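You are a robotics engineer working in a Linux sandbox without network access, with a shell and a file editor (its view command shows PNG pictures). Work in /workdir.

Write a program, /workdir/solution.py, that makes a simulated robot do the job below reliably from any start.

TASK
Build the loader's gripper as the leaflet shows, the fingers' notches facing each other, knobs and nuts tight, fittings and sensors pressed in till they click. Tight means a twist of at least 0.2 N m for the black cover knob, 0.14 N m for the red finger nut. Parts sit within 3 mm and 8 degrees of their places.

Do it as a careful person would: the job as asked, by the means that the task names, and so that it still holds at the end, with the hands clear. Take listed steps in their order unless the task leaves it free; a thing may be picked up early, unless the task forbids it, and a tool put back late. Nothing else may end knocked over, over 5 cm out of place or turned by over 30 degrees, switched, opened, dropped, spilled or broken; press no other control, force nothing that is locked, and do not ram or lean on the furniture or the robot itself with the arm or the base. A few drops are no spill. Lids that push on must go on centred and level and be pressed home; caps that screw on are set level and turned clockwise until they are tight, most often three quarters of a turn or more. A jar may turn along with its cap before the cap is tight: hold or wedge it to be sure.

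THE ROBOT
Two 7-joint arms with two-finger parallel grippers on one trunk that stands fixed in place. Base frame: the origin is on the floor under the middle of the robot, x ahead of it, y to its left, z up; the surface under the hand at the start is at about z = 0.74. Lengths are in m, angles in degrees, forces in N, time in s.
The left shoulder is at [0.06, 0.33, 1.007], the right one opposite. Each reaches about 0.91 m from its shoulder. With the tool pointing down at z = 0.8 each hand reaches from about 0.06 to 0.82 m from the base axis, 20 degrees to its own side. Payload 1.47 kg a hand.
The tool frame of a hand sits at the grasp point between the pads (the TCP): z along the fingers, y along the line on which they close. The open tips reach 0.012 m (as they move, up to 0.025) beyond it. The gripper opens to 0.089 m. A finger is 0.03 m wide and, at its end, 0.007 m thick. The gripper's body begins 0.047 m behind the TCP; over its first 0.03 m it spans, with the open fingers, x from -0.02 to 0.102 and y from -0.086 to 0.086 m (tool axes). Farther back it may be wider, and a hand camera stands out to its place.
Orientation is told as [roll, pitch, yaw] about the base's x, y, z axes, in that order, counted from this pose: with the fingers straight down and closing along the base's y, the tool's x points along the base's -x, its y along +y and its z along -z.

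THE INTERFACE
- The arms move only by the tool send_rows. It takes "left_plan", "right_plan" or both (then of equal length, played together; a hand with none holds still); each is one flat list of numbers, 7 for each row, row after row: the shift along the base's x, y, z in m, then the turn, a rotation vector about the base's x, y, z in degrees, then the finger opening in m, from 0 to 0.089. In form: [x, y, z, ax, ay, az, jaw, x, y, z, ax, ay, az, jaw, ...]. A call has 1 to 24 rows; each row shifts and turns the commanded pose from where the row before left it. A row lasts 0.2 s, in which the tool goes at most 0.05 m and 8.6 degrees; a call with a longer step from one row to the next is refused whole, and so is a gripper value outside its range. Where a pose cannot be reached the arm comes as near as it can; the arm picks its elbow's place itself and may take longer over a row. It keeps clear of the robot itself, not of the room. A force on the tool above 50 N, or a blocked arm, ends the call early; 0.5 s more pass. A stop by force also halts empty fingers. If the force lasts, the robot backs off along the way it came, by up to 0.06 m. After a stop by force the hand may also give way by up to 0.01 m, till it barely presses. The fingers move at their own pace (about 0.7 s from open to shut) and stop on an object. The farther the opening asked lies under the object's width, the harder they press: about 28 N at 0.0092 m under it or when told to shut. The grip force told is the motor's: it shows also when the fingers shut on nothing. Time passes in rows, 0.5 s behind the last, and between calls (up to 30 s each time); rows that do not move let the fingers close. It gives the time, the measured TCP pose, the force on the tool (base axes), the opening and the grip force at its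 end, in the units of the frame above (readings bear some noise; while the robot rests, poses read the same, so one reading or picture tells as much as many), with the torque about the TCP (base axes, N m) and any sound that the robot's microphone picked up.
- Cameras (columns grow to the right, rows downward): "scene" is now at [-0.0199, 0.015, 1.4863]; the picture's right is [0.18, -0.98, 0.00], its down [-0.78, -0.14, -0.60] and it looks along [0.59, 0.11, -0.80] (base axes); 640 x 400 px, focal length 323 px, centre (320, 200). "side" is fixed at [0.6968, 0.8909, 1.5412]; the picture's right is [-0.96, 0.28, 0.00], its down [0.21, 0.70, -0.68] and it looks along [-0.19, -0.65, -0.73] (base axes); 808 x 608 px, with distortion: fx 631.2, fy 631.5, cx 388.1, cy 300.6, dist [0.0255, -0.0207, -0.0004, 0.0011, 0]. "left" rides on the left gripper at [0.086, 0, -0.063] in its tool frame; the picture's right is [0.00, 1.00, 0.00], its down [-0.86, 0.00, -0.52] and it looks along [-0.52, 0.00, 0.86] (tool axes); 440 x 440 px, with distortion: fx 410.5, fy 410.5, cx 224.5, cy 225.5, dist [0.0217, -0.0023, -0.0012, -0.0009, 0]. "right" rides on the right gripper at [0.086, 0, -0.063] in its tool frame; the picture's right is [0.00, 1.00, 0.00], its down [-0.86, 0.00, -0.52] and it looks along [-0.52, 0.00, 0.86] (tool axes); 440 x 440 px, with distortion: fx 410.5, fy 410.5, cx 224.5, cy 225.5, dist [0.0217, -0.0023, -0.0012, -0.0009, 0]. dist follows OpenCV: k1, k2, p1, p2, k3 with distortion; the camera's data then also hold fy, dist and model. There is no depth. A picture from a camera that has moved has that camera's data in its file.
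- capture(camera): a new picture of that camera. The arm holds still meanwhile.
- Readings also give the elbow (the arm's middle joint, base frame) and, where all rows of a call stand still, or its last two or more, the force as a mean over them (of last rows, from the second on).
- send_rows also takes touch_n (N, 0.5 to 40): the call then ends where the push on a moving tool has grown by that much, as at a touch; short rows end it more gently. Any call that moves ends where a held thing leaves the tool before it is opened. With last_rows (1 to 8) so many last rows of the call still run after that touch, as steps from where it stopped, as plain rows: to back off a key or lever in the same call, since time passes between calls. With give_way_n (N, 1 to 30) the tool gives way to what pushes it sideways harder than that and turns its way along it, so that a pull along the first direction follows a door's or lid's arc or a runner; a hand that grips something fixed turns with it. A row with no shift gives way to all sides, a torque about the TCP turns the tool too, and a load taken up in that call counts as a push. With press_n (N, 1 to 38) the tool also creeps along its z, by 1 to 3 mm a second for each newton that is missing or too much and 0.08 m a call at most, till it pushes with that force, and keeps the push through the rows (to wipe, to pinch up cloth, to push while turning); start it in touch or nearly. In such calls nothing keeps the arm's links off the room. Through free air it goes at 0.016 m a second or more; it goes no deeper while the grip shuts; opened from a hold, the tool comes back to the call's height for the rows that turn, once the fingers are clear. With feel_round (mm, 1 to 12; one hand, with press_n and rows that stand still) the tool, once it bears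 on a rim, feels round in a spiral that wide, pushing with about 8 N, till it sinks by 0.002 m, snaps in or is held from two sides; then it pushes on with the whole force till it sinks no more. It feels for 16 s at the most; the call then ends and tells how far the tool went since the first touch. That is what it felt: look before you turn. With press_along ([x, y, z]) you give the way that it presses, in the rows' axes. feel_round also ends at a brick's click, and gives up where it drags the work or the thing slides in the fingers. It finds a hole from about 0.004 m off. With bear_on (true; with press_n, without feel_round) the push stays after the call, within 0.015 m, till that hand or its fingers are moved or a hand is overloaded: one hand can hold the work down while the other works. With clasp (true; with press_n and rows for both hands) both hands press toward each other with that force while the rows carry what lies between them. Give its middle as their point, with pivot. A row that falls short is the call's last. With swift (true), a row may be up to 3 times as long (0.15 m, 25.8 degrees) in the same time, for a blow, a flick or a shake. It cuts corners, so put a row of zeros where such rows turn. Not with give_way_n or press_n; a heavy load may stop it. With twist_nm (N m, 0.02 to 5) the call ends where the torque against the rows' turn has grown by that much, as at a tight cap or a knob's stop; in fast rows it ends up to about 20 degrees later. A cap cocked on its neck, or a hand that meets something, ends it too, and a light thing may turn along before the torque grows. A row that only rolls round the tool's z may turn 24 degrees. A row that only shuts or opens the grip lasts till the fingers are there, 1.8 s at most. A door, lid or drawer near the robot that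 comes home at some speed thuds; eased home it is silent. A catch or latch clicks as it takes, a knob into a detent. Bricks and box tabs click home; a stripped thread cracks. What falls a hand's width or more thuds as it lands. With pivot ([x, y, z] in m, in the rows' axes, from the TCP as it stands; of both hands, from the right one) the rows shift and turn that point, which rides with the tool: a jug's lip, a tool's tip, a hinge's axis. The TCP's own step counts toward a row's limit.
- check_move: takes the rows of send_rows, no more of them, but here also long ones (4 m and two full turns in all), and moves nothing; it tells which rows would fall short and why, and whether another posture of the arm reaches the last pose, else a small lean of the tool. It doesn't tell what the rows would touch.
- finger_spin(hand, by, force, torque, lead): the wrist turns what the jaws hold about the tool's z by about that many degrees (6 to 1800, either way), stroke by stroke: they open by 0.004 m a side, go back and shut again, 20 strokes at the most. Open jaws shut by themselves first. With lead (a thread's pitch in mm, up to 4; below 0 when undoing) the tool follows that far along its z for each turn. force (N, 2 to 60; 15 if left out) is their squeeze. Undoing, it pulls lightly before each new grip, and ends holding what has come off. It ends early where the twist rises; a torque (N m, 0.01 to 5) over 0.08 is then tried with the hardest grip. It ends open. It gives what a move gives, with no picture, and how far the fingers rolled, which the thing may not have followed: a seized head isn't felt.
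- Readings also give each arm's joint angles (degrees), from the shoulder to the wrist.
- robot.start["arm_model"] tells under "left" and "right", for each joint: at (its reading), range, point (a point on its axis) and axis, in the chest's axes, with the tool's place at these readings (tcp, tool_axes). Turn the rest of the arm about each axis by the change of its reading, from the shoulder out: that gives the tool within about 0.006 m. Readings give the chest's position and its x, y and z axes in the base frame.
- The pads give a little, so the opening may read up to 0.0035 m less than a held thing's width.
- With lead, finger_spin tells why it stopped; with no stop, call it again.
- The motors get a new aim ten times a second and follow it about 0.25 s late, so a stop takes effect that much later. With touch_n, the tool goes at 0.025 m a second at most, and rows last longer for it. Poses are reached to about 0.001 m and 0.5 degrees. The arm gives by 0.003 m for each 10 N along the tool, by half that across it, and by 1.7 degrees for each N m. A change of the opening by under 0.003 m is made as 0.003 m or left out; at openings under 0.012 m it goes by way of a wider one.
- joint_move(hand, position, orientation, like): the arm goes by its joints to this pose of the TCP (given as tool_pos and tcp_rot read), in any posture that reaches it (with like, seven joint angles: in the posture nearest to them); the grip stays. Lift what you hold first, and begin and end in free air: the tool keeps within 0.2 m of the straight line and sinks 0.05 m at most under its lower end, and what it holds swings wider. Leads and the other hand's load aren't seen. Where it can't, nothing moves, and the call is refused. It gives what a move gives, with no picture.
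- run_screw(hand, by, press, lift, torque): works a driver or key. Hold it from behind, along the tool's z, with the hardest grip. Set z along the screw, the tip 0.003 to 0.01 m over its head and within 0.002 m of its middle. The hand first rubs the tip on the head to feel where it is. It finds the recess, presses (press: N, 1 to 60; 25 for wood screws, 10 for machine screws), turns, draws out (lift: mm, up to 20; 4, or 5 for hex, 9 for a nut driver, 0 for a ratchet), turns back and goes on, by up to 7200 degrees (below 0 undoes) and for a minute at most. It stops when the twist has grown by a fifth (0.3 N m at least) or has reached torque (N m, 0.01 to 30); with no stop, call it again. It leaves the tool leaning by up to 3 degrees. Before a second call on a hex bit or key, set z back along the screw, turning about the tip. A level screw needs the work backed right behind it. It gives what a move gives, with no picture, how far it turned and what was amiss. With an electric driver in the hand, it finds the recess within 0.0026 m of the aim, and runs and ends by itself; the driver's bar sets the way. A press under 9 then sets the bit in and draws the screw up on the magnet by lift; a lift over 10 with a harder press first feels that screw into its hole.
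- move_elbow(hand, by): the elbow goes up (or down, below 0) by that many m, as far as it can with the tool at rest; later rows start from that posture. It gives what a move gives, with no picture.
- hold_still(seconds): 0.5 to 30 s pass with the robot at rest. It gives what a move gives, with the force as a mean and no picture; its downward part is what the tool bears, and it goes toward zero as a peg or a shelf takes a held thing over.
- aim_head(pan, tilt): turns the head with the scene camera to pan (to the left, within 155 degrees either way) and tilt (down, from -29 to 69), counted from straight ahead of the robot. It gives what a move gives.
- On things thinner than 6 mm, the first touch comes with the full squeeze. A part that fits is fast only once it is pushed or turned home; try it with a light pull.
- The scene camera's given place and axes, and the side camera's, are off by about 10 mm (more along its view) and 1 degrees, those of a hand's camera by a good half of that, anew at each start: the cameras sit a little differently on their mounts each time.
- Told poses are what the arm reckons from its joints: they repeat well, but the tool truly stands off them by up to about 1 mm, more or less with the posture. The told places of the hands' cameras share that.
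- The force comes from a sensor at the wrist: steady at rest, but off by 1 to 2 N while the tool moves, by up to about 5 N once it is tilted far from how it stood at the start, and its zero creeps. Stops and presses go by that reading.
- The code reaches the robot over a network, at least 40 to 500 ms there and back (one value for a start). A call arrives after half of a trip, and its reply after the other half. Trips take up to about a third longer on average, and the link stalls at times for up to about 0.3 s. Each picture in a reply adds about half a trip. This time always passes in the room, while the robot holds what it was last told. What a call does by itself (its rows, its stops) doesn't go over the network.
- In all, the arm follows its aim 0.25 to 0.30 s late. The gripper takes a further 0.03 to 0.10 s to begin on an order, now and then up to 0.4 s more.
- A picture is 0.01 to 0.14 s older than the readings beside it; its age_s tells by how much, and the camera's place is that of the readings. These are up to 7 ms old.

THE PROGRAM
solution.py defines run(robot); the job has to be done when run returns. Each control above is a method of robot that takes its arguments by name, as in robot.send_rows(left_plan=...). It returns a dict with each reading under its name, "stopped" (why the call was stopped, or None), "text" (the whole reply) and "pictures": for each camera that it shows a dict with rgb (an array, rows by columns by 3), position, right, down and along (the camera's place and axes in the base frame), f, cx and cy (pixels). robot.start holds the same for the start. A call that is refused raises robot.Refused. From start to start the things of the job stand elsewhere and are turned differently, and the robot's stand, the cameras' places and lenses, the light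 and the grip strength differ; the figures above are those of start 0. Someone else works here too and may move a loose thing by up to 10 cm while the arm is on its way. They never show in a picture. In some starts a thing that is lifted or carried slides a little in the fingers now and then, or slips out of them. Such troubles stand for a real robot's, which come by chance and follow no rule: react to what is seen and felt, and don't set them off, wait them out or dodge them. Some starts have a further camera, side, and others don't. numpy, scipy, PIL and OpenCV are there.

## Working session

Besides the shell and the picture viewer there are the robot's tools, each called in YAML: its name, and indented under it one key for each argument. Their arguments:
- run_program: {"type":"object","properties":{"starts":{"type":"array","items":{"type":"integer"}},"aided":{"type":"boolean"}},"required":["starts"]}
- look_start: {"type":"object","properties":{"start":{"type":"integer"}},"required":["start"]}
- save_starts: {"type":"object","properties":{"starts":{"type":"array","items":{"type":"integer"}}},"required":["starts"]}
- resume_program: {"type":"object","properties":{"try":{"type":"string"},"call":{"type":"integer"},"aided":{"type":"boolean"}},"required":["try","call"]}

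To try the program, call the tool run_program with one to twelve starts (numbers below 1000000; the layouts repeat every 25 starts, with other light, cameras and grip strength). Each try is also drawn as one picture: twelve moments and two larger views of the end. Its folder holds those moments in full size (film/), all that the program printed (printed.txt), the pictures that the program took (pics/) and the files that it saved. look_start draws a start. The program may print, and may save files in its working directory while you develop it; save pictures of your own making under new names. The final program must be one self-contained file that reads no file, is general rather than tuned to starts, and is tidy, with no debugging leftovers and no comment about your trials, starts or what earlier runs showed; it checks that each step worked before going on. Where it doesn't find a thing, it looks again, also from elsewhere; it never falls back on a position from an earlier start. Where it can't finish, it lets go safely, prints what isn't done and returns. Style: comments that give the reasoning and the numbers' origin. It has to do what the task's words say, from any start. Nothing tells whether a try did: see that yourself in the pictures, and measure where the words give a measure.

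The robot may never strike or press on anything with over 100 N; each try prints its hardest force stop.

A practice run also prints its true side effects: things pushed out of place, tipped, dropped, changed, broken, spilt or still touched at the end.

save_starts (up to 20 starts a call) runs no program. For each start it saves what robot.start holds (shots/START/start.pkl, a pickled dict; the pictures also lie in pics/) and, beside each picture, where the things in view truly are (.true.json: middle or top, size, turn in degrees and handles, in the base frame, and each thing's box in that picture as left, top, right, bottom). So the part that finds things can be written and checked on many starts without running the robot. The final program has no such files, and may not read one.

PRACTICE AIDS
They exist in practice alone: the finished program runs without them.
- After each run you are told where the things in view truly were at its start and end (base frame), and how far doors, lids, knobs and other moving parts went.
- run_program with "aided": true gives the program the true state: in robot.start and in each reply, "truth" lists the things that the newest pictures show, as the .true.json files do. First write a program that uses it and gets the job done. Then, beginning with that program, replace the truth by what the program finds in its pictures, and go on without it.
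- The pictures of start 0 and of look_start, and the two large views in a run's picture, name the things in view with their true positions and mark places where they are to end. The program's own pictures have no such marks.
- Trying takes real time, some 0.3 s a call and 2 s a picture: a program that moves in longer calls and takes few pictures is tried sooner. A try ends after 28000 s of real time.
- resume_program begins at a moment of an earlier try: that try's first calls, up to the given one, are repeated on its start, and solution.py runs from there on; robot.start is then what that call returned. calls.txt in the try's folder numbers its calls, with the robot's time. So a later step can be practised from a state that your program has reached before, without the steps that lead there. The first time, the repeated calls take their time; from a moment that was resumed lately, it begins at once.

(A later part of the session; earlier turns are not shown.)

```bash
cd /workdir && ls && wc -l src/*.py && cat src/05_dev.py src/10_base.py src/20_shape.py src/25_parts.py
```

```text
backup_016.py
pics
runs
shots
solution.py
src
start0
tools
v
   32 src/05_dev.py
   91 src/10_base.py
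  143 src/20_shape.py
  138 src/25_parts.py
  134 src/30_view.py
  204 src/40_see.py
  216 src/50_scene.py
  159 src/60_arm.py
  168 src/70_plan.py
  501 src/80_job.py
 1786 total
import numpy as np, pickle, time, os  #DEV
_LOG = []  #DEV
def log(*a):  #DEV
    if not _LOG: _LOG.append(open('log.txt', 'a') if not os.path.exists('/workdir/src') or os.getcwd() != '/workdir' else __import__('sys').stdout)  #DEV
    with np.printoptions(precision=4, suppress=True, linewidth=250): _LOG[0].write(' '.join(f'{v:.4g}' if isinstance(v, float) else str(v) for v in a) + '\n'); _LOG[0].flush()  #DEV
def log_reply(arm, n, options):  #DEV
    r = arm.reply; known = ('left_', 'right_', 'chest', 'head', 't:', 'left joints', 'right joints')  #DEV
    extra = [l[:110] for l in r['text'].split('\n') if not l.startswith(known)]  #DEV
    log(f"    #{getattr(arm.robot, '_n', 0)} t={r['t']} {arm.hand[0]} {n} {options if len(options) else ''}", (arm.tool[:3, 3] * 1000).round(1), r[arm.hand + '_tcp_rot'], 'e', ((arm.tool - arm.aim)[:3, 3] * 1000).round(1), 'F', arm.force, 'Mz', arm.moment[2], 'w', arm.width, arm.joints.round().astype(int), *extra)  #DEV
def log_view(arm, view):  #DEV
    view.number = getattr(arm.robot, '_n', 0); log(f"    #{view.number} pic {arm.hand}")  #DEV
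    with open('views.pkl', 'ab') as f: pickle.dump(dict(n=view.number, hand=arm.hand, tool=arm.tool, width=arm.width, mount=arm.mount, told=view.told), f)  #DEV
def log_fit(view, kind, T):  #DEV
    with open('fits.pkl', 'ab') as f: pickle.dump((view.number, kind.name, T), f)  #DEV
DEV = dict(state=None, stop=None, skip=())  #DEV
def dev_save(job, step):  #DEV
    call = DEV.get('offset', 0) + getattr(job.robot, '_n', 1) - 1; log(f"STEP {job.steps.index(step)} {step.name} at #{getattr(job.robot, '_n', 0)} call {call} real {time.time() - _T0:.0f}")  #DEV
    sc = job.scene; st = dict(call=call, arms=[dict(mount=a.mount, aim=a.aim, jaw=a.jaw, tool=a.tool, joints=a.joints, kin=vars(a.kinematics)) for a in job.arms], relief=np.round(sc.relief * 1000).astype(np.int16),  #DEV
        things=[(t.kind.name, t.pose, t.merit, t.fixed, [s.thing for s in job.steps].index(t) if t in [s.thing for s in job.steps] else -1) for t in sc.things])  #DEV
    open(f"state{job.steps.index(step)}.z", 'wb').write(__import__('zlib').compress(pickle.dumps(st)))  #DEV
    if DEV['stop'] == job.steps.index(step): raise Trouble('dev stop')  #DEV
def dev_restore(job):  #DEV
    if not DEV['state']: return False  #DEV
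    st = pickle.loads(__import__('zlib').decompress(DEV['state'])); kinds = {k.name: k for k in globals().values() if isinstance(k, Kind)}  #DEV
    DEV['offset'] = st.get('call', 303)  #DEV
    for a, d in zip(job.arms, st['arms']): a.mount, a.aim, a.jaw = d['mount'], d['aim'], d['jaw']; vars(a.kinematics).update(d['kin'])  #DEV
    sc = job.scene = Scene(st['things'][0][1]); sc.relief = st['relief'] / 1000  #DEV
    for name, T, merit, fixed, i in st['things'][1:]:  #DEV
        t = Thing(kinds[name], T, merit); t.fixed = fixed; sc.things.append(t)  #DEV
        if i >= 0: job.steps[i].thing = t  #DEV
    return True  #DEV
_T0 = time.time()  #DEV
import functools
import itertools

import cv2
import numpy as np
from scipy import ndimage, optimize
from scipy.spatial.transform import Rotation

MM = 0.001
UP = np.array([0.0, 0.0, 1.0])
DOWN_TOOL = np.diag([-1.0, 1.0, -1.0])  # tool axes at roll = pitch = yaw = 0
HANDS = ("left", "right")


class Trouble(Exception):
    """A step did not work out; the caller looks again and retries."""


# --------------------------------------------------------------------------
# Poses: 4 x 4 matrices, metres; angles in degrees
# --------------------------------------------------------------------------

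def turn(vector):
    return Rotation.from_rotvec(vector, degrees=True).as_matrix()


def turn_vector(matrix):
    return Rotation.from_matrix(matrix).as_rotvec(degrees=True)


def pose(position=(0, 0, 0), axes=None):
    T = np.eye(4)
    T[:3, 3] = position
    if axes is not None:
        T[:3, :3] = axes
    return T


def flat_pose(x, y, z, yaw=0.0):
    return pose((x, y, z), turn((0, 0, yaw)))


def inverse(T):
    return pose(-T[:3, :3].T @ T[:3, 3], T[:3, :3].T)


def apply(T, points):
    return np.asarray(points, float) @ T[:3, :3].T + T[:3, 3]


def shifted(T, shift):
    return pose(T[:3, 3] + shift, T[:3, :3])


def raised(poses, height):
    higher = np.array(poses)
    higher[..., 2, 3] += height
    return higher


def nudged(T, six):
    """T shifted (mm) and turned (degrees) along its own axes."""
    return T @ pose(np.asarray(six[:3]) * MM, turn(six[3:]))


def yaw_of(T):
    return np.degrees(np.arctan2(T[1, 0], T[0, 0]))


def wrap(angle, period=360.0):
    return (angle + period / 2) % period - period / 2


def unit(v):
    return v / np.linalg.norm(v, axis=-1, keepdims=True)


def apart(A, B):
    """Distance and angle between two poses."""
    return (np.linalg.norm(A[:3, 3] - B[:3, 3]),
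            np.linalg.norm(turn_vector(A[:3, :3] @ B[:3, :3].T)))


def tool_axes(yaw, pitch=0.0, roll=0.0):
    """Pitch above 0 raises the camera's side of the hand."""
    return Rotation.from_euler("xyz", (roll, pitch, yaw), degrees=True).as_matrix() @ DOWN_TOOL


def tilt_of(tools):
    """How far tool poses lean from pointing straight down."""
    return np.degrees(np.arccos(np.clip(-tools[..., 2, 2], -1, 1)))


# --------------------------------------------------------------------------
# Shapes: stacks of prisms and cylinders, given in mm
# --------------------------------------------------------------------------

COLOURS = ("none", "any", "mat", "grey", "light", "dark", "red", "orange", "brass", "blue", "wood")


def rect(x0, x1, y0, y1):
    return np.array([[x0, y0], [x1, y0], [x1, y1], [x0, y1]], float)


def square(side):
    return rect(-side / 2, side / 2, -side / 2, side / 2)


def polar(radii, angles):
    a = np.radians(angles)
    return np.c_[radii * np.cos(a), radii * np.sin(a)]


def in_polygon(corners, x, y):
    inside = np.zeros(x.shape, bool)
    for (ax, ay), (bx, by) in zip(corners, np.roll(corners, -1, 0)):
        if ay != by:
            inside ^= ((ay > y) != (by > y)) & (x < ax + (y - ay) * (bx - ax) / (by - ay))
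    return inside


class Solid:
    """A prism (corners) or a cylinder (centre and radius) along z; without a colour, a hole."""

    def __init__(self, outline, radius, z0, z1, colour):
        self.outline, self.radius, self.colour = outline, radius, colour
        low, high = (outline.min(0), outline.max(0)) if radius is None else (outline - radius, outline + radius)
        self.low, self.high = np.r_[low, z0], np.r_[high, z1]

    def contains(self, points):
        x, y, z = np.moveaxis(points, -1, 0)
        (x0, y0, z0), (x1, y1, z1) = self.low, self.high
        hit = (z > z0) & (z < z1) & (x > x0) & (x < x1) & (y > y0) & (y < y1)
        if self.radius is None:
            hit[hit] = in_polygon(self.outline, x[hit], y[hit])
        else:
            hit[hit] = np.hypot(x[hit] - self.outline[0], y[hit] - self.outline[1]) < self.radius
        return hit


class Shape:
    """A solid, and points along those of its edges that show in a picture.

    `show` names the edges to use: t(op), b(ottom) and s(ides).
    """

    def __init__(self, step=1.5):
        self.step = step
        self.colour = "light"
        self.solids = []
        self.points = np.zeros((0, 3))
        self.tangents = np.zeros((0, 3))
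        self.limbs = []

    def paint(self, colour):
        """Sets the colour of the solids that follow."""
        self.colour = colour
        return self

    def count(self, length):
        return max(1, int(round(length / self.step)))

    def add_edge(self, points, tangents):
        self.points = np.r_[self.points, points * MM]
        self.tangents = np.r_[self.tangents, np.broadcast_to(tangents, points.shape)]

    def line(self, a, b):
        a, b = np.array(a, float), np.array(b, float)
        n = self.count(np.linalg.norm(b - a))
        self.add_edge(a + np.outer((np.arange(n) + 0.5) / n, b - a), unit(b - a))
        return self

    def ring(self, radius, z, at=(0, 0)):
        n = max(12, self.count(2 * np.pi * radius))
        spokes = polar(1.0, np.arange(n) * 360 / n)
        self.add_edge(np.c_[at + radius * spokes, np.full(n, z)],
                      np.c_[-spokes[:, 1], spokes[:, 0], np.zeros(n)])
        return self

    def prism(self, corners, z0, z1, show="t", hole=False):
        self.solids.append(Solid(corners * MM, None, z0 * MM, z1 * MM, None if hole else self.colour))
        for a, b in zip(corners, np.roll(corners, -1, 0)):
            for key, z in (("t", z1), ("b", z0)):
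                if key in show:
                    self.line((*a, z), (*b, z))
            if "s" in show:
                self.line((*a, z0), (*a, z1))
        return self

    def cylinder(self, radius, z0, z1, show="t", hole=False, at=(0, 0)):
        centre = np.array(at, float) * MM
        self.solids.append(Solid(centre, radius * MM, z0 * MM, z1 * MM, None if hole else self.colour))
        for key, z in (("t", z1), ("b", z0)):
            if key in show:
                self.ring(radius, z, at)
        if "s" in show:
            n = self.count(z1 - z0)
            self.limbs.append((centre, radius * MM, (z0 + (z1 - z0) * (np.arange(n) + 0.5) / n) * MM))
        return self

    def edges(self, eye):
        """Edge points and tangents; the outline of a cylinder depends on the eye."""
        points, tangents = [self.points], [self.tangents]
        for centre, radius, heights in self.limbs:
            to_eye = eye[:2] - centre
            bearing = np.degrees(np.arctan2(to_eye[1], to_eye[0]))
            half = np.degrees(np.arccos(min(1.0, radius / np.linalg.norm(to_eye))))
            for xy in centre + polar(radius, [bearing - half, bearing + half]):
                points.append(np.c_[np.tile(xy, (len(heights), 1)), heights])
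                tangents.append(np.tile(UP, (len(heights), 1)))
        return np.concatenate(points), np.concatenate(tangents)

    def contains(self, points):
        inside = np.zeros(points.shape[:-1], bool)
        for solid in self.solids:
            inside = inside | solid.contains(points) if solid.colour else inside & ~solid.contains(points)
        return inside

    def bounds(self):
        solids = [solid for solid in self.solids if solid.colour]
        return np.array([np.min([s.low for s in solids], 0), np.max([s.high for s in solids], 0)])

    def skin(self, step):
        """Points of a grid that lie just under the surface, and their colours."""
        faces = np.array([(s.low + 0.1 * MM, s.high - 0.1 * MM) for s in self.solids if s.colour]).reshape(-1, 3)
        spans = [np.union1d(np.arange(at.min(), at.max(), step), at) for at in faces.T]
        grid = np.stack(np.meshgrid(*spans, indexing="ij"), -1)
        inside = self.contains(grid)
        points = grid[inside & ~ndimage.binary_erosion(inside)]
        colours = np.zeros(len(points), int)
        for solid in self.solids:
            if solid.colour:
                colours[solid.contains(points)] = COLOURS.index(solid.colour)
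        return points, colours


# --------------------------------------------------------------------------
# The kit. Sizes (mm) were measured in close-ups of the hand cameras; as edges
# are bevelled, they are the sizes at which the edges show.
# --------------------------------------------------------------------------

def toothed(count, root, tip, root_half, tip_half):
    """Outline of a gear or star; a tooth's half-widths are shares of the pitch."""
    angles = np.add.outer(np.arange(count), [-root_half, -tip_half, tip_half, root_half]) * 360 / count
    return polar(np.tile([root, tip, tip, root], count), angles.ravel())


def spins(step):
    return [pose(axes=turn((0, 0, angle))) for angle in np.arange(0, 360, step)]


def with_flips(turns, thickness):
    """Adds the same turns for a flat part lying on its other face."""
    return turns + [T @ pose((0, 0, thickness * MM), turn((180, 0, 0))) for T in turns]


class Rest:
    """A way to lie on a level surface: how the part is tipped, and after what yaw it looks the same."""

    def __init__(self, tip=(0, 0, 0), period=360, lift=0.0):
        self.axes, self.period, self.lift = turn(tip), period, lift * MM


class Grip:
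    """Where the pads go: the middle of the gripped faces, the bearings of the closing line
    in the part's xy plane, the width, and how far the tips reach past the middle."""

    def __init__(self, middle, bearings, width, depth, cost=0.0):
        self.middle, self.width, self.depth = np.array(middle) * MM, width * MM, depth * MM
        self.lines = np.c_[polar(1.0, np.array(bearings, float)), np.zeros(len(bearings))]
        self.cost = cost


class Kind:
    """`alike` lists the poses, relative to a place, that all count as sitting in that place."""

    def __init__(self, name, shape, rests, grips=(), alike=(np.eye(4),)):
        self.name, self.shape, self.rests, self.grips, self.alike = name, shape, rests, grips, alike
        low, high = shape.bounds()
        self.middle, self.radius = (low + high) / 2, np.linalg.norm(high - low) / 2
        self.grain = float(np.clip(self.radius / 55, 0.7 * MM, 2 * MM))
        self.skin, self.colours = shape.skin(self.grain)

    def lying(self, rest, x, y, level, yaw):
        """The pose of the part at rest on that level, its middle over (x, y)."""
        middle = rest.axes @ self.middle
        foot = (self.skin @ rest.axes[2]).min() - 0.1 * MM
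        return flat_pose(x, y, level + rest.lift, yaw) @ pose((-middle[0], -middle[1], -foot), rest.axes)


def body_shape():
    """Origin on the table under the pin; the manifold lies toward -x."""
    shape = Shape(2.5).paint("grey").prism(rect(-71.6, 41.6, -134.6, 134.6), 0, 7.6)
    for x, y in itertools.product((-62, 32), (-125, 125)):
        shape.cylinder(5.1, 7, 9.7, at=(x, y))
    shape.prism(rect(-66.85, -29, -99.9, 99.9), 7, 30, "").prism(rect(-29.8, 29.8, -114.7, 114.7), 7, 47.7)
    shape.line((-66.85, -99.9, 30), (-66.85, 99.9, 30))
    shape.prism(rect(-23.66, 23.66, -70.14, 70.14), 36.2, 47.71, "tb", hole=True)
    shape.step = 1.0
    for side in (-1, 1):
        shape.line((-66.85, side * 99.9, 30), (-30, side * 99.9, 30))
        shape.cylinder(5.07, 18, 30.01, hole=True, at=(-50, side * 26))
        shape.cylinder(6.3, 18, 30.01, hole=True, at=(-50, side * 80))
        shape.cylinder(3.92, 47, 62, "s", at=(0, side * 98)).cylinder(2.96, 62, 63.2, at=(0, side * 98))
    return shape.cylinder(4.05, 36, 57, "s").cylinder(3.03, 57, 58.2)


def rack_shape():
    """Origin under the post; the toothed bar runs toward -x."""
    corners = np.array([(13.6, -22.67), (13.6, 22.67), (-87.7, 22.67), (-87.7, 12.35), (-13.6, 12.35), (-13.6, -22.67)])
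    shape = Shape(1.2).prism(corners, 0, 11.3, "")
    for i, z in itertools.product((0, 1, 2, 4, 5), (0, 11.3)):  # the toothed side gives no straight edge
        shape.line((*corners[i], z), (*corners[(i + 1) % 6], z))
    shape.prism(rect(-10.66, 10.66, -11.1, 11.1), 11, 19.5).prism(square(13.52), 19, 44.5, "ts")
    return shape.cylinder(2.97, 44, 54, "s").cylinder(2.0, 54, 55)


def cover_shape():
    shape = Shape(2.0).prism(rect(-112.8, 112.8, -29.1, 29.1), 0, 6).cylinder(9, -1, 6.01, hole=True)
    for side in (-1, 1):
        shape.prism(rect(side * 37.6, side * 68.3, -11.75, 11.75), -1, 6.01, hole=True)
        shape.cylinder(4.4, -1, 6.01, hole=True, at=(side * 98, 0))
    return shape


def plug_shape(colour, radius):
    """The 12 mm plug of a sensor or fitting, with its chamfered end at the origin."""
    return Shape(0.8).paint(colour).cylinder(radius - 0.9, 0, 1.3, "b").cylinder(radius, 1.2, 12.3, "s")


ON_SIDE, UPSIDE_DOWN = (0, 90, 0), (180, 0, 0)
ALL_ROUND = range(0, 180, 15)
FINGER_OUTLINE = np.array([(13.7, 19.76), (-38.6, 19.76), (-38.6, 19), (-19.75, 0),
                           (-38.6, -19), (-38.6, -19.76), (13.7, -19.76)])

BODY = Kind("body", body_shape(), [Rest()])
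HOLDER = Kind("wooden holder", Shape(2.5).paint("wood").prism(rect(-95, 95, -19, 19), 0, 18), [Rest(period=180)])
TRESTLE = Kind("trestle", Shape().paint("wood").prism(rect(-80, -30, -28, 28), 0, 14).prism(rect(30, 80, -28, 28), 0, 14), [])
PINION = Kind(
    "pinion",
    Shape(0.8).paint("brass").prism(toothed(14, 9, 11.6, 0.36, 0.13), 0, 11.2, "")
    .cylinder(8.44, 11, 27.7, "ts").cylinder(4.4, -1, 27.71, hole=True),
    [Rest(period=0)], [Grip((0, 0, 21), ALL_ROUND, 17, 7)], spins(15))
RACK = Kind("rack", rack_shape(), [Rest()], [Grip((0, 0, 34), (0, 90), 14, 11)])
COVER = Kind(
    "cover", cover_shape(), [Rest(period=180, lift=14), Rest(period=180)],  # on its trestle, or flat
    [Grip((0, 0, 3), (90,), 58.5, 5)], with_flips(spins(180), 6))
KNOB = Kind(
    "knob",
    Shape(0.8).paint("dark").cylinder(10, 0, 5, "").prism(toothed(8, 12.1, 15, 0.38, 0.125), 4.5, 15.6)
    .cylinder(4.22, -1, 15.61, hole=True),
    [Rest(period=45)], [Grip((0, 0, 10), np.arange(22.5, 180, 45), 28.5, 5.5)], spins(15))
RISER = Kind(
    "riser", Shape(0.8).paint("blue").prism(square(25.3), 0, 11.6, "tbs").prism(square(15.45), -1, 11.61, hole=True),
    [Rest(period=90)], [Grip((0, 0, 6), (0, 90), 26, 4)], with_flips(spins(90), 11.6))
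FINGER = Kind(
    "notched finger", Shape(1.0).prism(FINGER_OUTLINE, 0, 14, "tb").prism(square(15.07), -1, 14.01, hole=True),
    [Rest()], [Grip((-6, 0, 7), (90,), 40, 4.5)], with_flips(spins(360), 14))
NUT = Kind(
    "nut",
    Shape(0.8).paint("red").cylinder(9.2, 0, 4.5, "").cylinder(11.75, 4, 15.8, "ts").cylinder(3.6, -1, 15.81, hole=True),
    [Rest(period=0)], [Grip((0, 0, 10), ALL_ROUND, 24, 5.5)], spins(15))
SENSOR = Kind(
    "sensor",
    plug_shape("grey", 5.97).cylinder(5.53, 35, 42.3, "ts").paint("orange").cylinder(8.49, 12.15, 36, "tbs"),
    [Rest(ON_SIDE)], [Grip((0, 0, 28), (90,), 17, 7)], spins(10))
FITTING = Kind(
    "fitting",
    plug_shape("brass", 4.72).prism(polar(9.4, np.arange(30, 360, 60)), 12.2, 24.75, "tbs")
    .paint("blue").cylinder(6.8, 24.7, 30.85, "ts"),
    [Rest(ON_SIDE)], [Grip((0, 0, 22), (90,), 18.8, 6.5)], spins(10))
LOOSE_KINDS = (PINION, RACK, COVER, KNOB, RISER, FINGER, NUT, SENSOR, FITTING)
```

```bash
cd /workdir && cat src/30_view.py src/40_see.py
```

```text
# --------------------------------------------------------------------------
# Pictures, and fitting the edges of a shape to them
# --------------------------------------------------------------------------

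FAINT = 7.0  # in tone per pixel: grain gives slopes of about 2, a faint edge 6, a plain one over 20
CAMERA = pose((0.086, 0, -0.063), turn((0, -31.1, 0)) @ turn((0, 0, 90)))  # as told, in the tool frame


class View:
    """A picture of a hand's camera, taken with the fingers at `width`."""

    def __init__(self, picture, mount, width):
        u, _, vt = np.linalg.svd(np.array([picture["right"], picture["down"], picture["along"]], float).T)
        self.told = pose(picture["position"], u @ vt)
        self.tool, self.width = self.told @ inverse(CAMERA), width
        self.focal = np.array([picture["f"], picture.get("fy", picture["f"])])
        self.centre = np.array([picture["cx"], picture["cy"]])
        self.dist = np.array(picture.get("dist", np.zeros(5)), float)
        self.rgb = np.ascontiguousarray(picture["rgb"])
        # The square root evens out contrast between dark and bright parts.
        self.tone = cv2.GaussianBlur(np.sqrt(self.rgb.astype(np.float32) * 255), (0, 0), 0.6)
        self.remount(mount)

    def remount(self, mount):
        """`mount` corrects the camera's told pose."""
        self.pose = self.told @ mount
        fingers = np.zeros(self.rgb.shape[:2], np.uint8)
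        for box in finger_boxes(self.width):
            pixels = self.project(apply(self.tool, box_corners(box)))
            cv2.fillConvexPoly(fingers, cv2.convexHull(np.round(pixels).astype(np.int32)), 1)
        self.blocked = grown(fingers, 2)  # the pixels behind the hand's own fingers

    @property
    def eye(self):
        return self.pose[:3, 3]

    def masks(self):
        return colour_masks(self.rgb)

    def contrast(self):
        """For each of eight directions, how plainly (up to 1) an edge that faces that way shows."""
        dy, dx = np.gradient(self.tone, axis=(0, 1))
        slopes = np.array([((dx * c + dy * s) ** 2).sum(2) for c, s in polar(1.0, np.arange(8) * 22.5)], np.float32)
        plain = (slopes - np.roll(slopes, 4, 0)) / (slopes + np.roll(slopes, 4, 0) + FAINT ** 2) * ~self.blocked
        return np.array([cv2.GaussianBlur(layer, (0, 0), 1.0) for layer in plain])

    def project(self, points, camera=None):
        local = apply(inverse(self.pose if camera is None else camera), points)
        xy = np.clip(local[..., :2] / np.maximum(local[..., 2:], 0.01), -1.5, 1.5)
        x, y = xy[..., 0], xy[..., 1]
        k1, k2, p1, p2, k3 = self.dist
        r2 = x * x + y * y
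        gain = 1 + r2 * (k1 + r2 * (k2 + r2 * k3))
        bent = np.stack([x * gain + 2 * p1 * x * y + p2 * (r2 + 2 * x * x),
                         y * gain + 2 * p2 * x * y + p1 * (r2 + 2 * y * y)], -1)
        return bent * self.focal + self.centre

    def on_level(self, pixels, z):
        """Where the rays through these pixels meet the level z."""
        K = np.array([[self.focal[0], 0, self.centre[0]], [0, self.focal[1], self.centre[1]], [0, 0, 1]])
        xy = cv2.undistortPoints(np.asarray(pixels, float).reshape(-1, 1, 2), K, self.dist).reshape(-1, 2)
        rays = np.c_[xy, np.ones(len(xy))] @ self.pose[:3, :3].T
        return self.eye + rays * ((z - self.eye[2]) / np.minimum(rays[:, 2:], -0.01))

    def shows(self, pixels, border=3):
        height, width = self.blocked.shape
        u, v = np.moveaxis(np.round(pixels).astype(int), -1, 0)
        inside = (u >= border) & (u < width - border) & (v >= border) & (v < height - border)
        return inside & ~self.blocked[np.clip(v, 0, height - 1), np.clip(u, 0, width - 1)]

    def sample(self, image, pixels):
        pixels = pixels.astype(np.float32)
        return cv2.remap(image, pixels[..., 0], pixels[..., 1], cv2.INTER_LINEAR, borderMode=cv2.BORDER_REPLICATE)


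RAY_STEPS = np.r_[np.arange(0.7, 8, 0.8), np.arange(8, 70, 2.5)] * MM


def visible_edges(view, shape, T, others=()):
    """Edge points of the shape at pose T that the view shows, with their normals in the picture."""
    eye = apply(inverse(T), view.eye)
    points, tangents = shape.edges(eye)
    pixels = view.project(apply(T, points))
    along = view.project(apply(T, points + tangents * MM)) - pixels
    seen = view.shows(pixels) & (np.linalg.norm(along, axis=1) > 0.25)
    rays = points[seen, None] + unit(eye - points[seen])[:, None] * RAY_STEPS[:, None]
    hidden = shape.contains(rays).any(1)
    for other, other_pose in others:
        hidden |= other.contains(apply(inverse(other_pose) @ T, rays)).any(1)
    seen[seen] = ~hidden
    return seen, points[seen], pixels[seen], unit(along[seen][:, ::-1] * (1, -1))


def find_edges(view, pixels, normals, reach):
    """For each point, the offset along its normal to the likeliest edge, and a weight of 0 to 1."""
    if not len(pixels):
        return np.zeros(0), np.zeros(0)
    offsets = np.arange(-np.ceil(reach) - 1.5, np.ceil(reach) + 2, 0.5)
    lines = pixels[:, None] + normals[:, None] * offsets[:, None]
    sideways = normals[:, None, ::-1] * (1, -1)
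    profile = sum(view.sample(view.tone, lines + k * sideways) for k in (-1, 0, 1)) / 3
    slope = np.linalg.norm(profile[:, 2:] - profile[:, :-2], axis=2)
    offsets = offsets[1:-1]
    before, middle, after = slope[:, :-2], slope[:, 1:-1], slope[:, 2:]
    strength = middle ** 2 / (middle ** 2 + FAINT ** 2)
    merit = (middle >= before) * (middle > after) * strength * middle ** 0.3
    merit *= np.exp(-0.5 * (offsets[1:-1] / (0.7 * reach)) ** 2)
    rows, best = np.arange(len(pixels)), merit.argmax(1)
    a, b, c = before[rows, best], middle[rows, best], after[rows, best]
    found = offsets[1:-1][best] + 0.25 * np.clip((a - c) / np.minimum(a - 2 * b + c, -1e-6), -1, 1)
    clear = view.shows(pixels + normals * found[:, None])
    return found, strength[rows, best] * (merit[rows, best] > 0) * clear


def tip_reach(width):
    """How far the fingertips stand beyond the TCP: they swing on links 55 mm long."""
    return (np.sqrt(55.0 ** 2 - (width / MM / 2 - 9) ** 2) - 29.8) * MM


def finger_boxes(width):
    """(low, high) corners, in the tool frame, of the boxes that make up the two fingers."""
    tip, pad = tip_reach(width) / MM, width / MM / 2
    boxes = [((-15.5, pad, tip - 42), (15.5, pad + 7, tip)),
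             ((-10, pad + 7, tip - 42), (10, pad + 14, tip - 10)),
             ((-14, pad + 2, tip - 56), (14, pad + 21, tip - 37))]
    return [np.array(box) * (1, side, 1) * MM for box in boxes for side in (-1, 1)]


def box_corners(box):
    return np.array(list(itertools.product(*box.T)))


def edge_slopes(view, points, normals, frame):
    """Pixels that each edge point moves along its normal, per mm and degree that `frame` moves."""
    pixels = view.project(points)
    moved = [view.project(apply(nudged(frame, 0.01 * step) @ inverse(frame), points)) for step in np.eye(6)]
    return ((np.array(moved) - pixels) * normals).sum(2).T / 0.01


def robust_step(slopes, offsets, weights, reach, so_far, slack):
    """One least-squares step that discounts stray edges and stays within about `slack` of the guess."""
    free = slack > 0
    slopes = slopes * free
    prior = np.diag(1 / np.where(free, slack, 1.0) ** 2)
    step = np.zeros(len(slack))
    # Neighbouring points err alike, so all together count as 40 that are good to a pixel.
    weights = weights * min(1.0, 40 / max(weights.sum(), 1.0))
    for _ in range(6):
        w = weights / (1 + ((offsets - slopes @ step) / (0.35 * reach)) ** 2)
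        step = np.linalg.solve(slopes.T @ (slopes * w[:, None]) + prior, slopes.T @ (w * offsets) - prior @ so_far)
    return step


def support_of(view, shape, T, others=()):
    """The share of the shape's visible edges that the picture bears out, and their number."""
    _, _, pixels, normals = visible_edges(view, shape, T, others)
    offsets, weights = find_edges(view, pixels, normals, 2.0)
    return (weights * np.exp(-0.5 * (offsets / 1.2) ** 2)).sum() / max(len(pixels), 1), len(pixels)


def fit(view, shape, T, frame, slack, reach, others=()):
    """Moves a shape from pose T onto its edges in the view.

    `slack` tells how far it may be off, in mm along and degrees about the axes
    of `frame`; `reach` is how far (m) edges are first searched for.
    """
    six, local = np.zeros(6), inverse(frame) @ T
    first = reach * view.focal[0] / np.linalg.norm(frame[:3, 3] - view.eye)
    for reach in np.r_[np.geomspace(max(first, 2.0), 2.0, 5), 1.5, 1.5]:
        _, points, pixels, normals = visible_edges(view, shape, T, others)
        slopes = edge_slopes(view, apply(T, points), normals, nudged(frame, six))
        six += robust_step(slopes, *find_edges(view, pixels, normals, reach), reach, six, np.array(slack, float))
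        T = nudged(frame, six) @ local
    return T


def slides(view, shape, T, reach, others=(), count=3):
    """The few shifts across the line of sight, up to `reach`, that lay most of a shape's edges on edges."""
    _, points, pixels, normals = visible_edges(view, shape, T, others)
    if not len(points):
        return []
    pixel = (apply(T, points.mean(0)) - view.eye) @ view.pose[:3, 2] / view.focal[0]
    n = int(np.ceil(reach / pixel))
    layers = np.pad(view.contrast, ((0, 0), (n, n), (n, n)))
    facing = np.round(np.degrees(np.arctan2(normals[:, 1], normals[:, 0])) / 22.5).astype(int) % 8
    score = sum(layers[k, v:v + 2 * n + 1, u:u + 2 * n + 1] for k, (u, v) in zip(facing, np.round(pixels).astype(int)))
    peaks = np.argwhere(score == ndimage.maximum_filter(score, 5))
    peaks = peaks[np.argsort(-score[tuple(peaks.T)])[:count]]
    return (peaks[:, ::-1] - n) * pixel @ view.pose[:3, :2].T


def best_fit(view, shape, T, frame, slack, reach, starts, others=()):
    """Fits from several first guesses (nudges of `frame`); gives the best support and its pose."""
    fits = []
    for six in starts:
        moved = nudged(frame, six)
        found = fit(view, shape, moved @ inverse(frame) @ T, moved, slack, reach, others)
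        fits.append((support_of(view, shape, found, others)[0], found))
    best = max(support for support, _ in fits)
    return next(entry for entry in fits if entry[0] > best - 0.02)  # among equals, the earlier guess


# --------------------------------------------------------------------------
# Finding things by colour and outline
# --------------------------------------------------------------------------

def colour_masks(rgb):
    """Sorts pixels by colour. Logarithms, taken relative to the green mat, cancel the
    brightness and colour cast of the camera."""
    red, green, blue = np.moveaxis(np.log(cv2.GaussianBlur(rgb.astype(np.float32), (0, 0), 0.7) + 6), -1, 0)
    u, v = red - green, blue - green
    mat = (u + v < -0.2) & (np.abs(u - v) < 0.4) & (green > 3.6)
    if mat.sum() < 500:
        raise Trouble("the mat is out of sight")
    for _ in range(2):
        u0, v0 = np.median(u[mat]), np.median(v[mat])
        mat = np.hypot(u - u0, v - v0) < 0.13
    shade = green - np.median(green[mat])
    u, v = u - u0 - 0.23, v - v0 - 0.17  # grey lies this far from the mat's green
    depth, hue = np.hypot(u, v), np.degrees(np.arctan2(v, u))
    grey = (depth < 0.17) & ~mat
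    return {
        "mat": mat,
        "grey": grey | (depth < 0.3) & (hue > 45) & ~mat,  # the body's slate is a little blue
        "light": grey & (shade > 0),
        "dark": grey & (shade < -0.1) | (shade < -1.1) & (depth < 0.35),
        "red": (depth > 0.35) & (hue > -28) & (hue < 20),
        "orange": (depth > 0.4) & (hue > -67) & (hue <= -28),
        "brass": (depth > 0.35) & (hue > -105) & (hue <= -67),
        "blue": (depth > 0.35) & (hue > 105),
        "wood": (depth > 0.17) & (depth < 0.7) & (hue > -85) & (hue < -30),
    }


def disc(radius):
    size = 2 * int(round(radius)) + 1
    return cv2.getStructuringElement(cv2.MORPH_ELLIPSE, (size, size))


def grown(mask, radius):
    return cv2.dilate(mask.astype(np.uint8), disc(radius)) > 0


def silhouette(view, kind, T, margin):
    """The pixels that a thing covers, and `margin` pixels around."""
    mask = np.zeros(view.blocked.shape, np.uint8)
    pixels = np.round(view.project(apply(T, kind.skin))).astype(int)
    inside = ((pixels >= 0) & (pixels < mask.shape[::-1])).all(1)
    mask[pixels[inside, 1], pixels[inside, 0]] = 1
    gap = kind.grain * view.focal[0] / np.linalg.norm(apply(T, kind.middle) - view.eye)
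    return grown(mask, margin + 0.7 * gap)


class Finder:
    """Slides drawings of a kind, in each rest and yaw, over the patches of its colour."""

    MARGIN = 60  # pixels of unseen space around the picture, so that things on its border can match

    def __init__(self, view, kind, level, ignored):
        self.view, self.kind, self.level = view, kind, level
        masks = view.masks
        metres_per_pixel = (view.eye[2] - level) / view.focal[0]
        self.scale = min(1.0, metres_per_pixel / (1.5 * kind.grain))
        self.pixel = metres_per_pixel / self.scale
        seen = ~view.blocked & ~ignored
        self.own = [COLOURS[c] for c in np.unique(kind.colours)]
        self.main = COLOURS[np.bincount(kind.colours).argmax()]
        self.inner = {name: self.shrunk(seen * (2.0 * masks[name] - 1)) for name in self.own}
        # Around a thing lies mat. Its own colour there speaks most against it.
        self.outer = self.shrunk(seen * (0.7 * ~masks["mat"] + 0.6 * masks[self.main] - 0.4)) + 0.4
        self.patches = self.shrunk(seen & masks[self.main]) > 0.5

    def shrunk(self, image):
        small = cv2.resize(image.astype(np.float32), None, fx=self.scale, fy=self.scale, interpolation=cv2.INTER_AREA)
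        return np.pad(small, self.MARGIN)

    def to_small(self, pixels):
        return (pixels + 0.5) * self.scale - 0.5 + self.MARGIN

    def to_level(self, small, z):
        return self.view.on_level((np.array(small) - self.MARGIN + 0.5) / self.scale - 0.5, z)[0]

    def score_map(self, T, colours, window):
        """Scores (1 at best) for shifts of the drawing that keep its middle inside the window."""
        points = apply(T, self.kind.skin)
        order = np.argsort(points[:, 2])
        pixels = np.round(self.to_small(self.view.project(points[order]))).astype(int)
        blur = 2 if self.scale > 0.75 else 1  # colours bleed by a pixel or two
        rim = int(np.ceil(3 * MM / self.pixel)) + blur
        corner = pixels.min(0) - rim
        drawing = np.zeros((pixels.max(0) + rim + 1 - corner)[::-1], np.uint8)
        drawing[pixels[:, 1] - corner[1], pixels[:, 0] - corner[0]] = colours[order]
        halo = grown(drawing, rim) & ~grown(drawing, blur)
        middle = self.to_small(self.view.project(apply(T, self.kind.middle))) - corner
        left, top = np.maximum(window[0] - middle, 0).astype(int)
        right, bottom = (window[1] - middle + drawing.shape[::-1] + 1).astype(int)
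        if min(np.array(self.outer[top:bottom, left:right].shape) - drawing.shape) < 0:
            return np.zeros((1, 1)), middle

        def overlap(image, mask):
            return cv2.matchTemplate(image[top:bottom, left:right], mask.astype(np.float32), cv2.TM_CCORR)

        score = sum(overlap(self.inner[name], drawing == COLOURS.index(name)) for name in self.own)
        score = score / (drawing > COLOURS.index("any")).sum() - overlap(self.outer, halo) / halo.sum()
        return score, middle + (left, top)

    def best_in(self, window, rest):
        kind = self.kind
        spot = self.to_level(window.mean(0), self.level)
        # Bare metal mirrors the mat, except on faces that look up.
        colours = kind.colours.copy()
        covered = kind.shape.contains(kind.skin + rest.axes[2] * kind.grain)
        colours[covered & (colours == COLOURS.index("light"))] = COLOURS.index("any")
        step = min(15.0, np.degrees(5.5 * MM / kind.radius))
        best = (-1.0, None)
        for yaw in np.linspace(0, rest.period, max(1, int(rest.period / step)), endpoint=False):
            T = kind.lying(rest, *spot[:2], self.level, yaw)
            scores, origin = self.score_map(T, colours, window)
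            if scores.max() > best[0]:
                peak = origin + np.unravel_index(scores.argmax(), scores.shape)[::-1]
                found = self.to_level(peak, apply(T, kind.middle)[2])
                best = (float(scores.max()), kind.lying(rest, *found[:2], self.level, yaw))
        return best

    def candidates(self):
        """(score, rest, pose) for each patch of the right colour and size."""
        _, _, stats, _ = cv2.connectedComponentsWithStats(grown(self.patches, 1).astype(np.uint8))
        least = 0.35 * (self.kind.radius / self.pixel) ** 2
        for x, y, width, height, area in stats[1:]:
            if area > least and max(width, height) > 0.5 * self.kind.radius / self.pixel:
                for rest in self.kind.rests:
                    score, T = self.best_in(np.array([(x, y), (x + width, y + height)]), rest)
                    if T is not None:
                        yield score, rest, T
```

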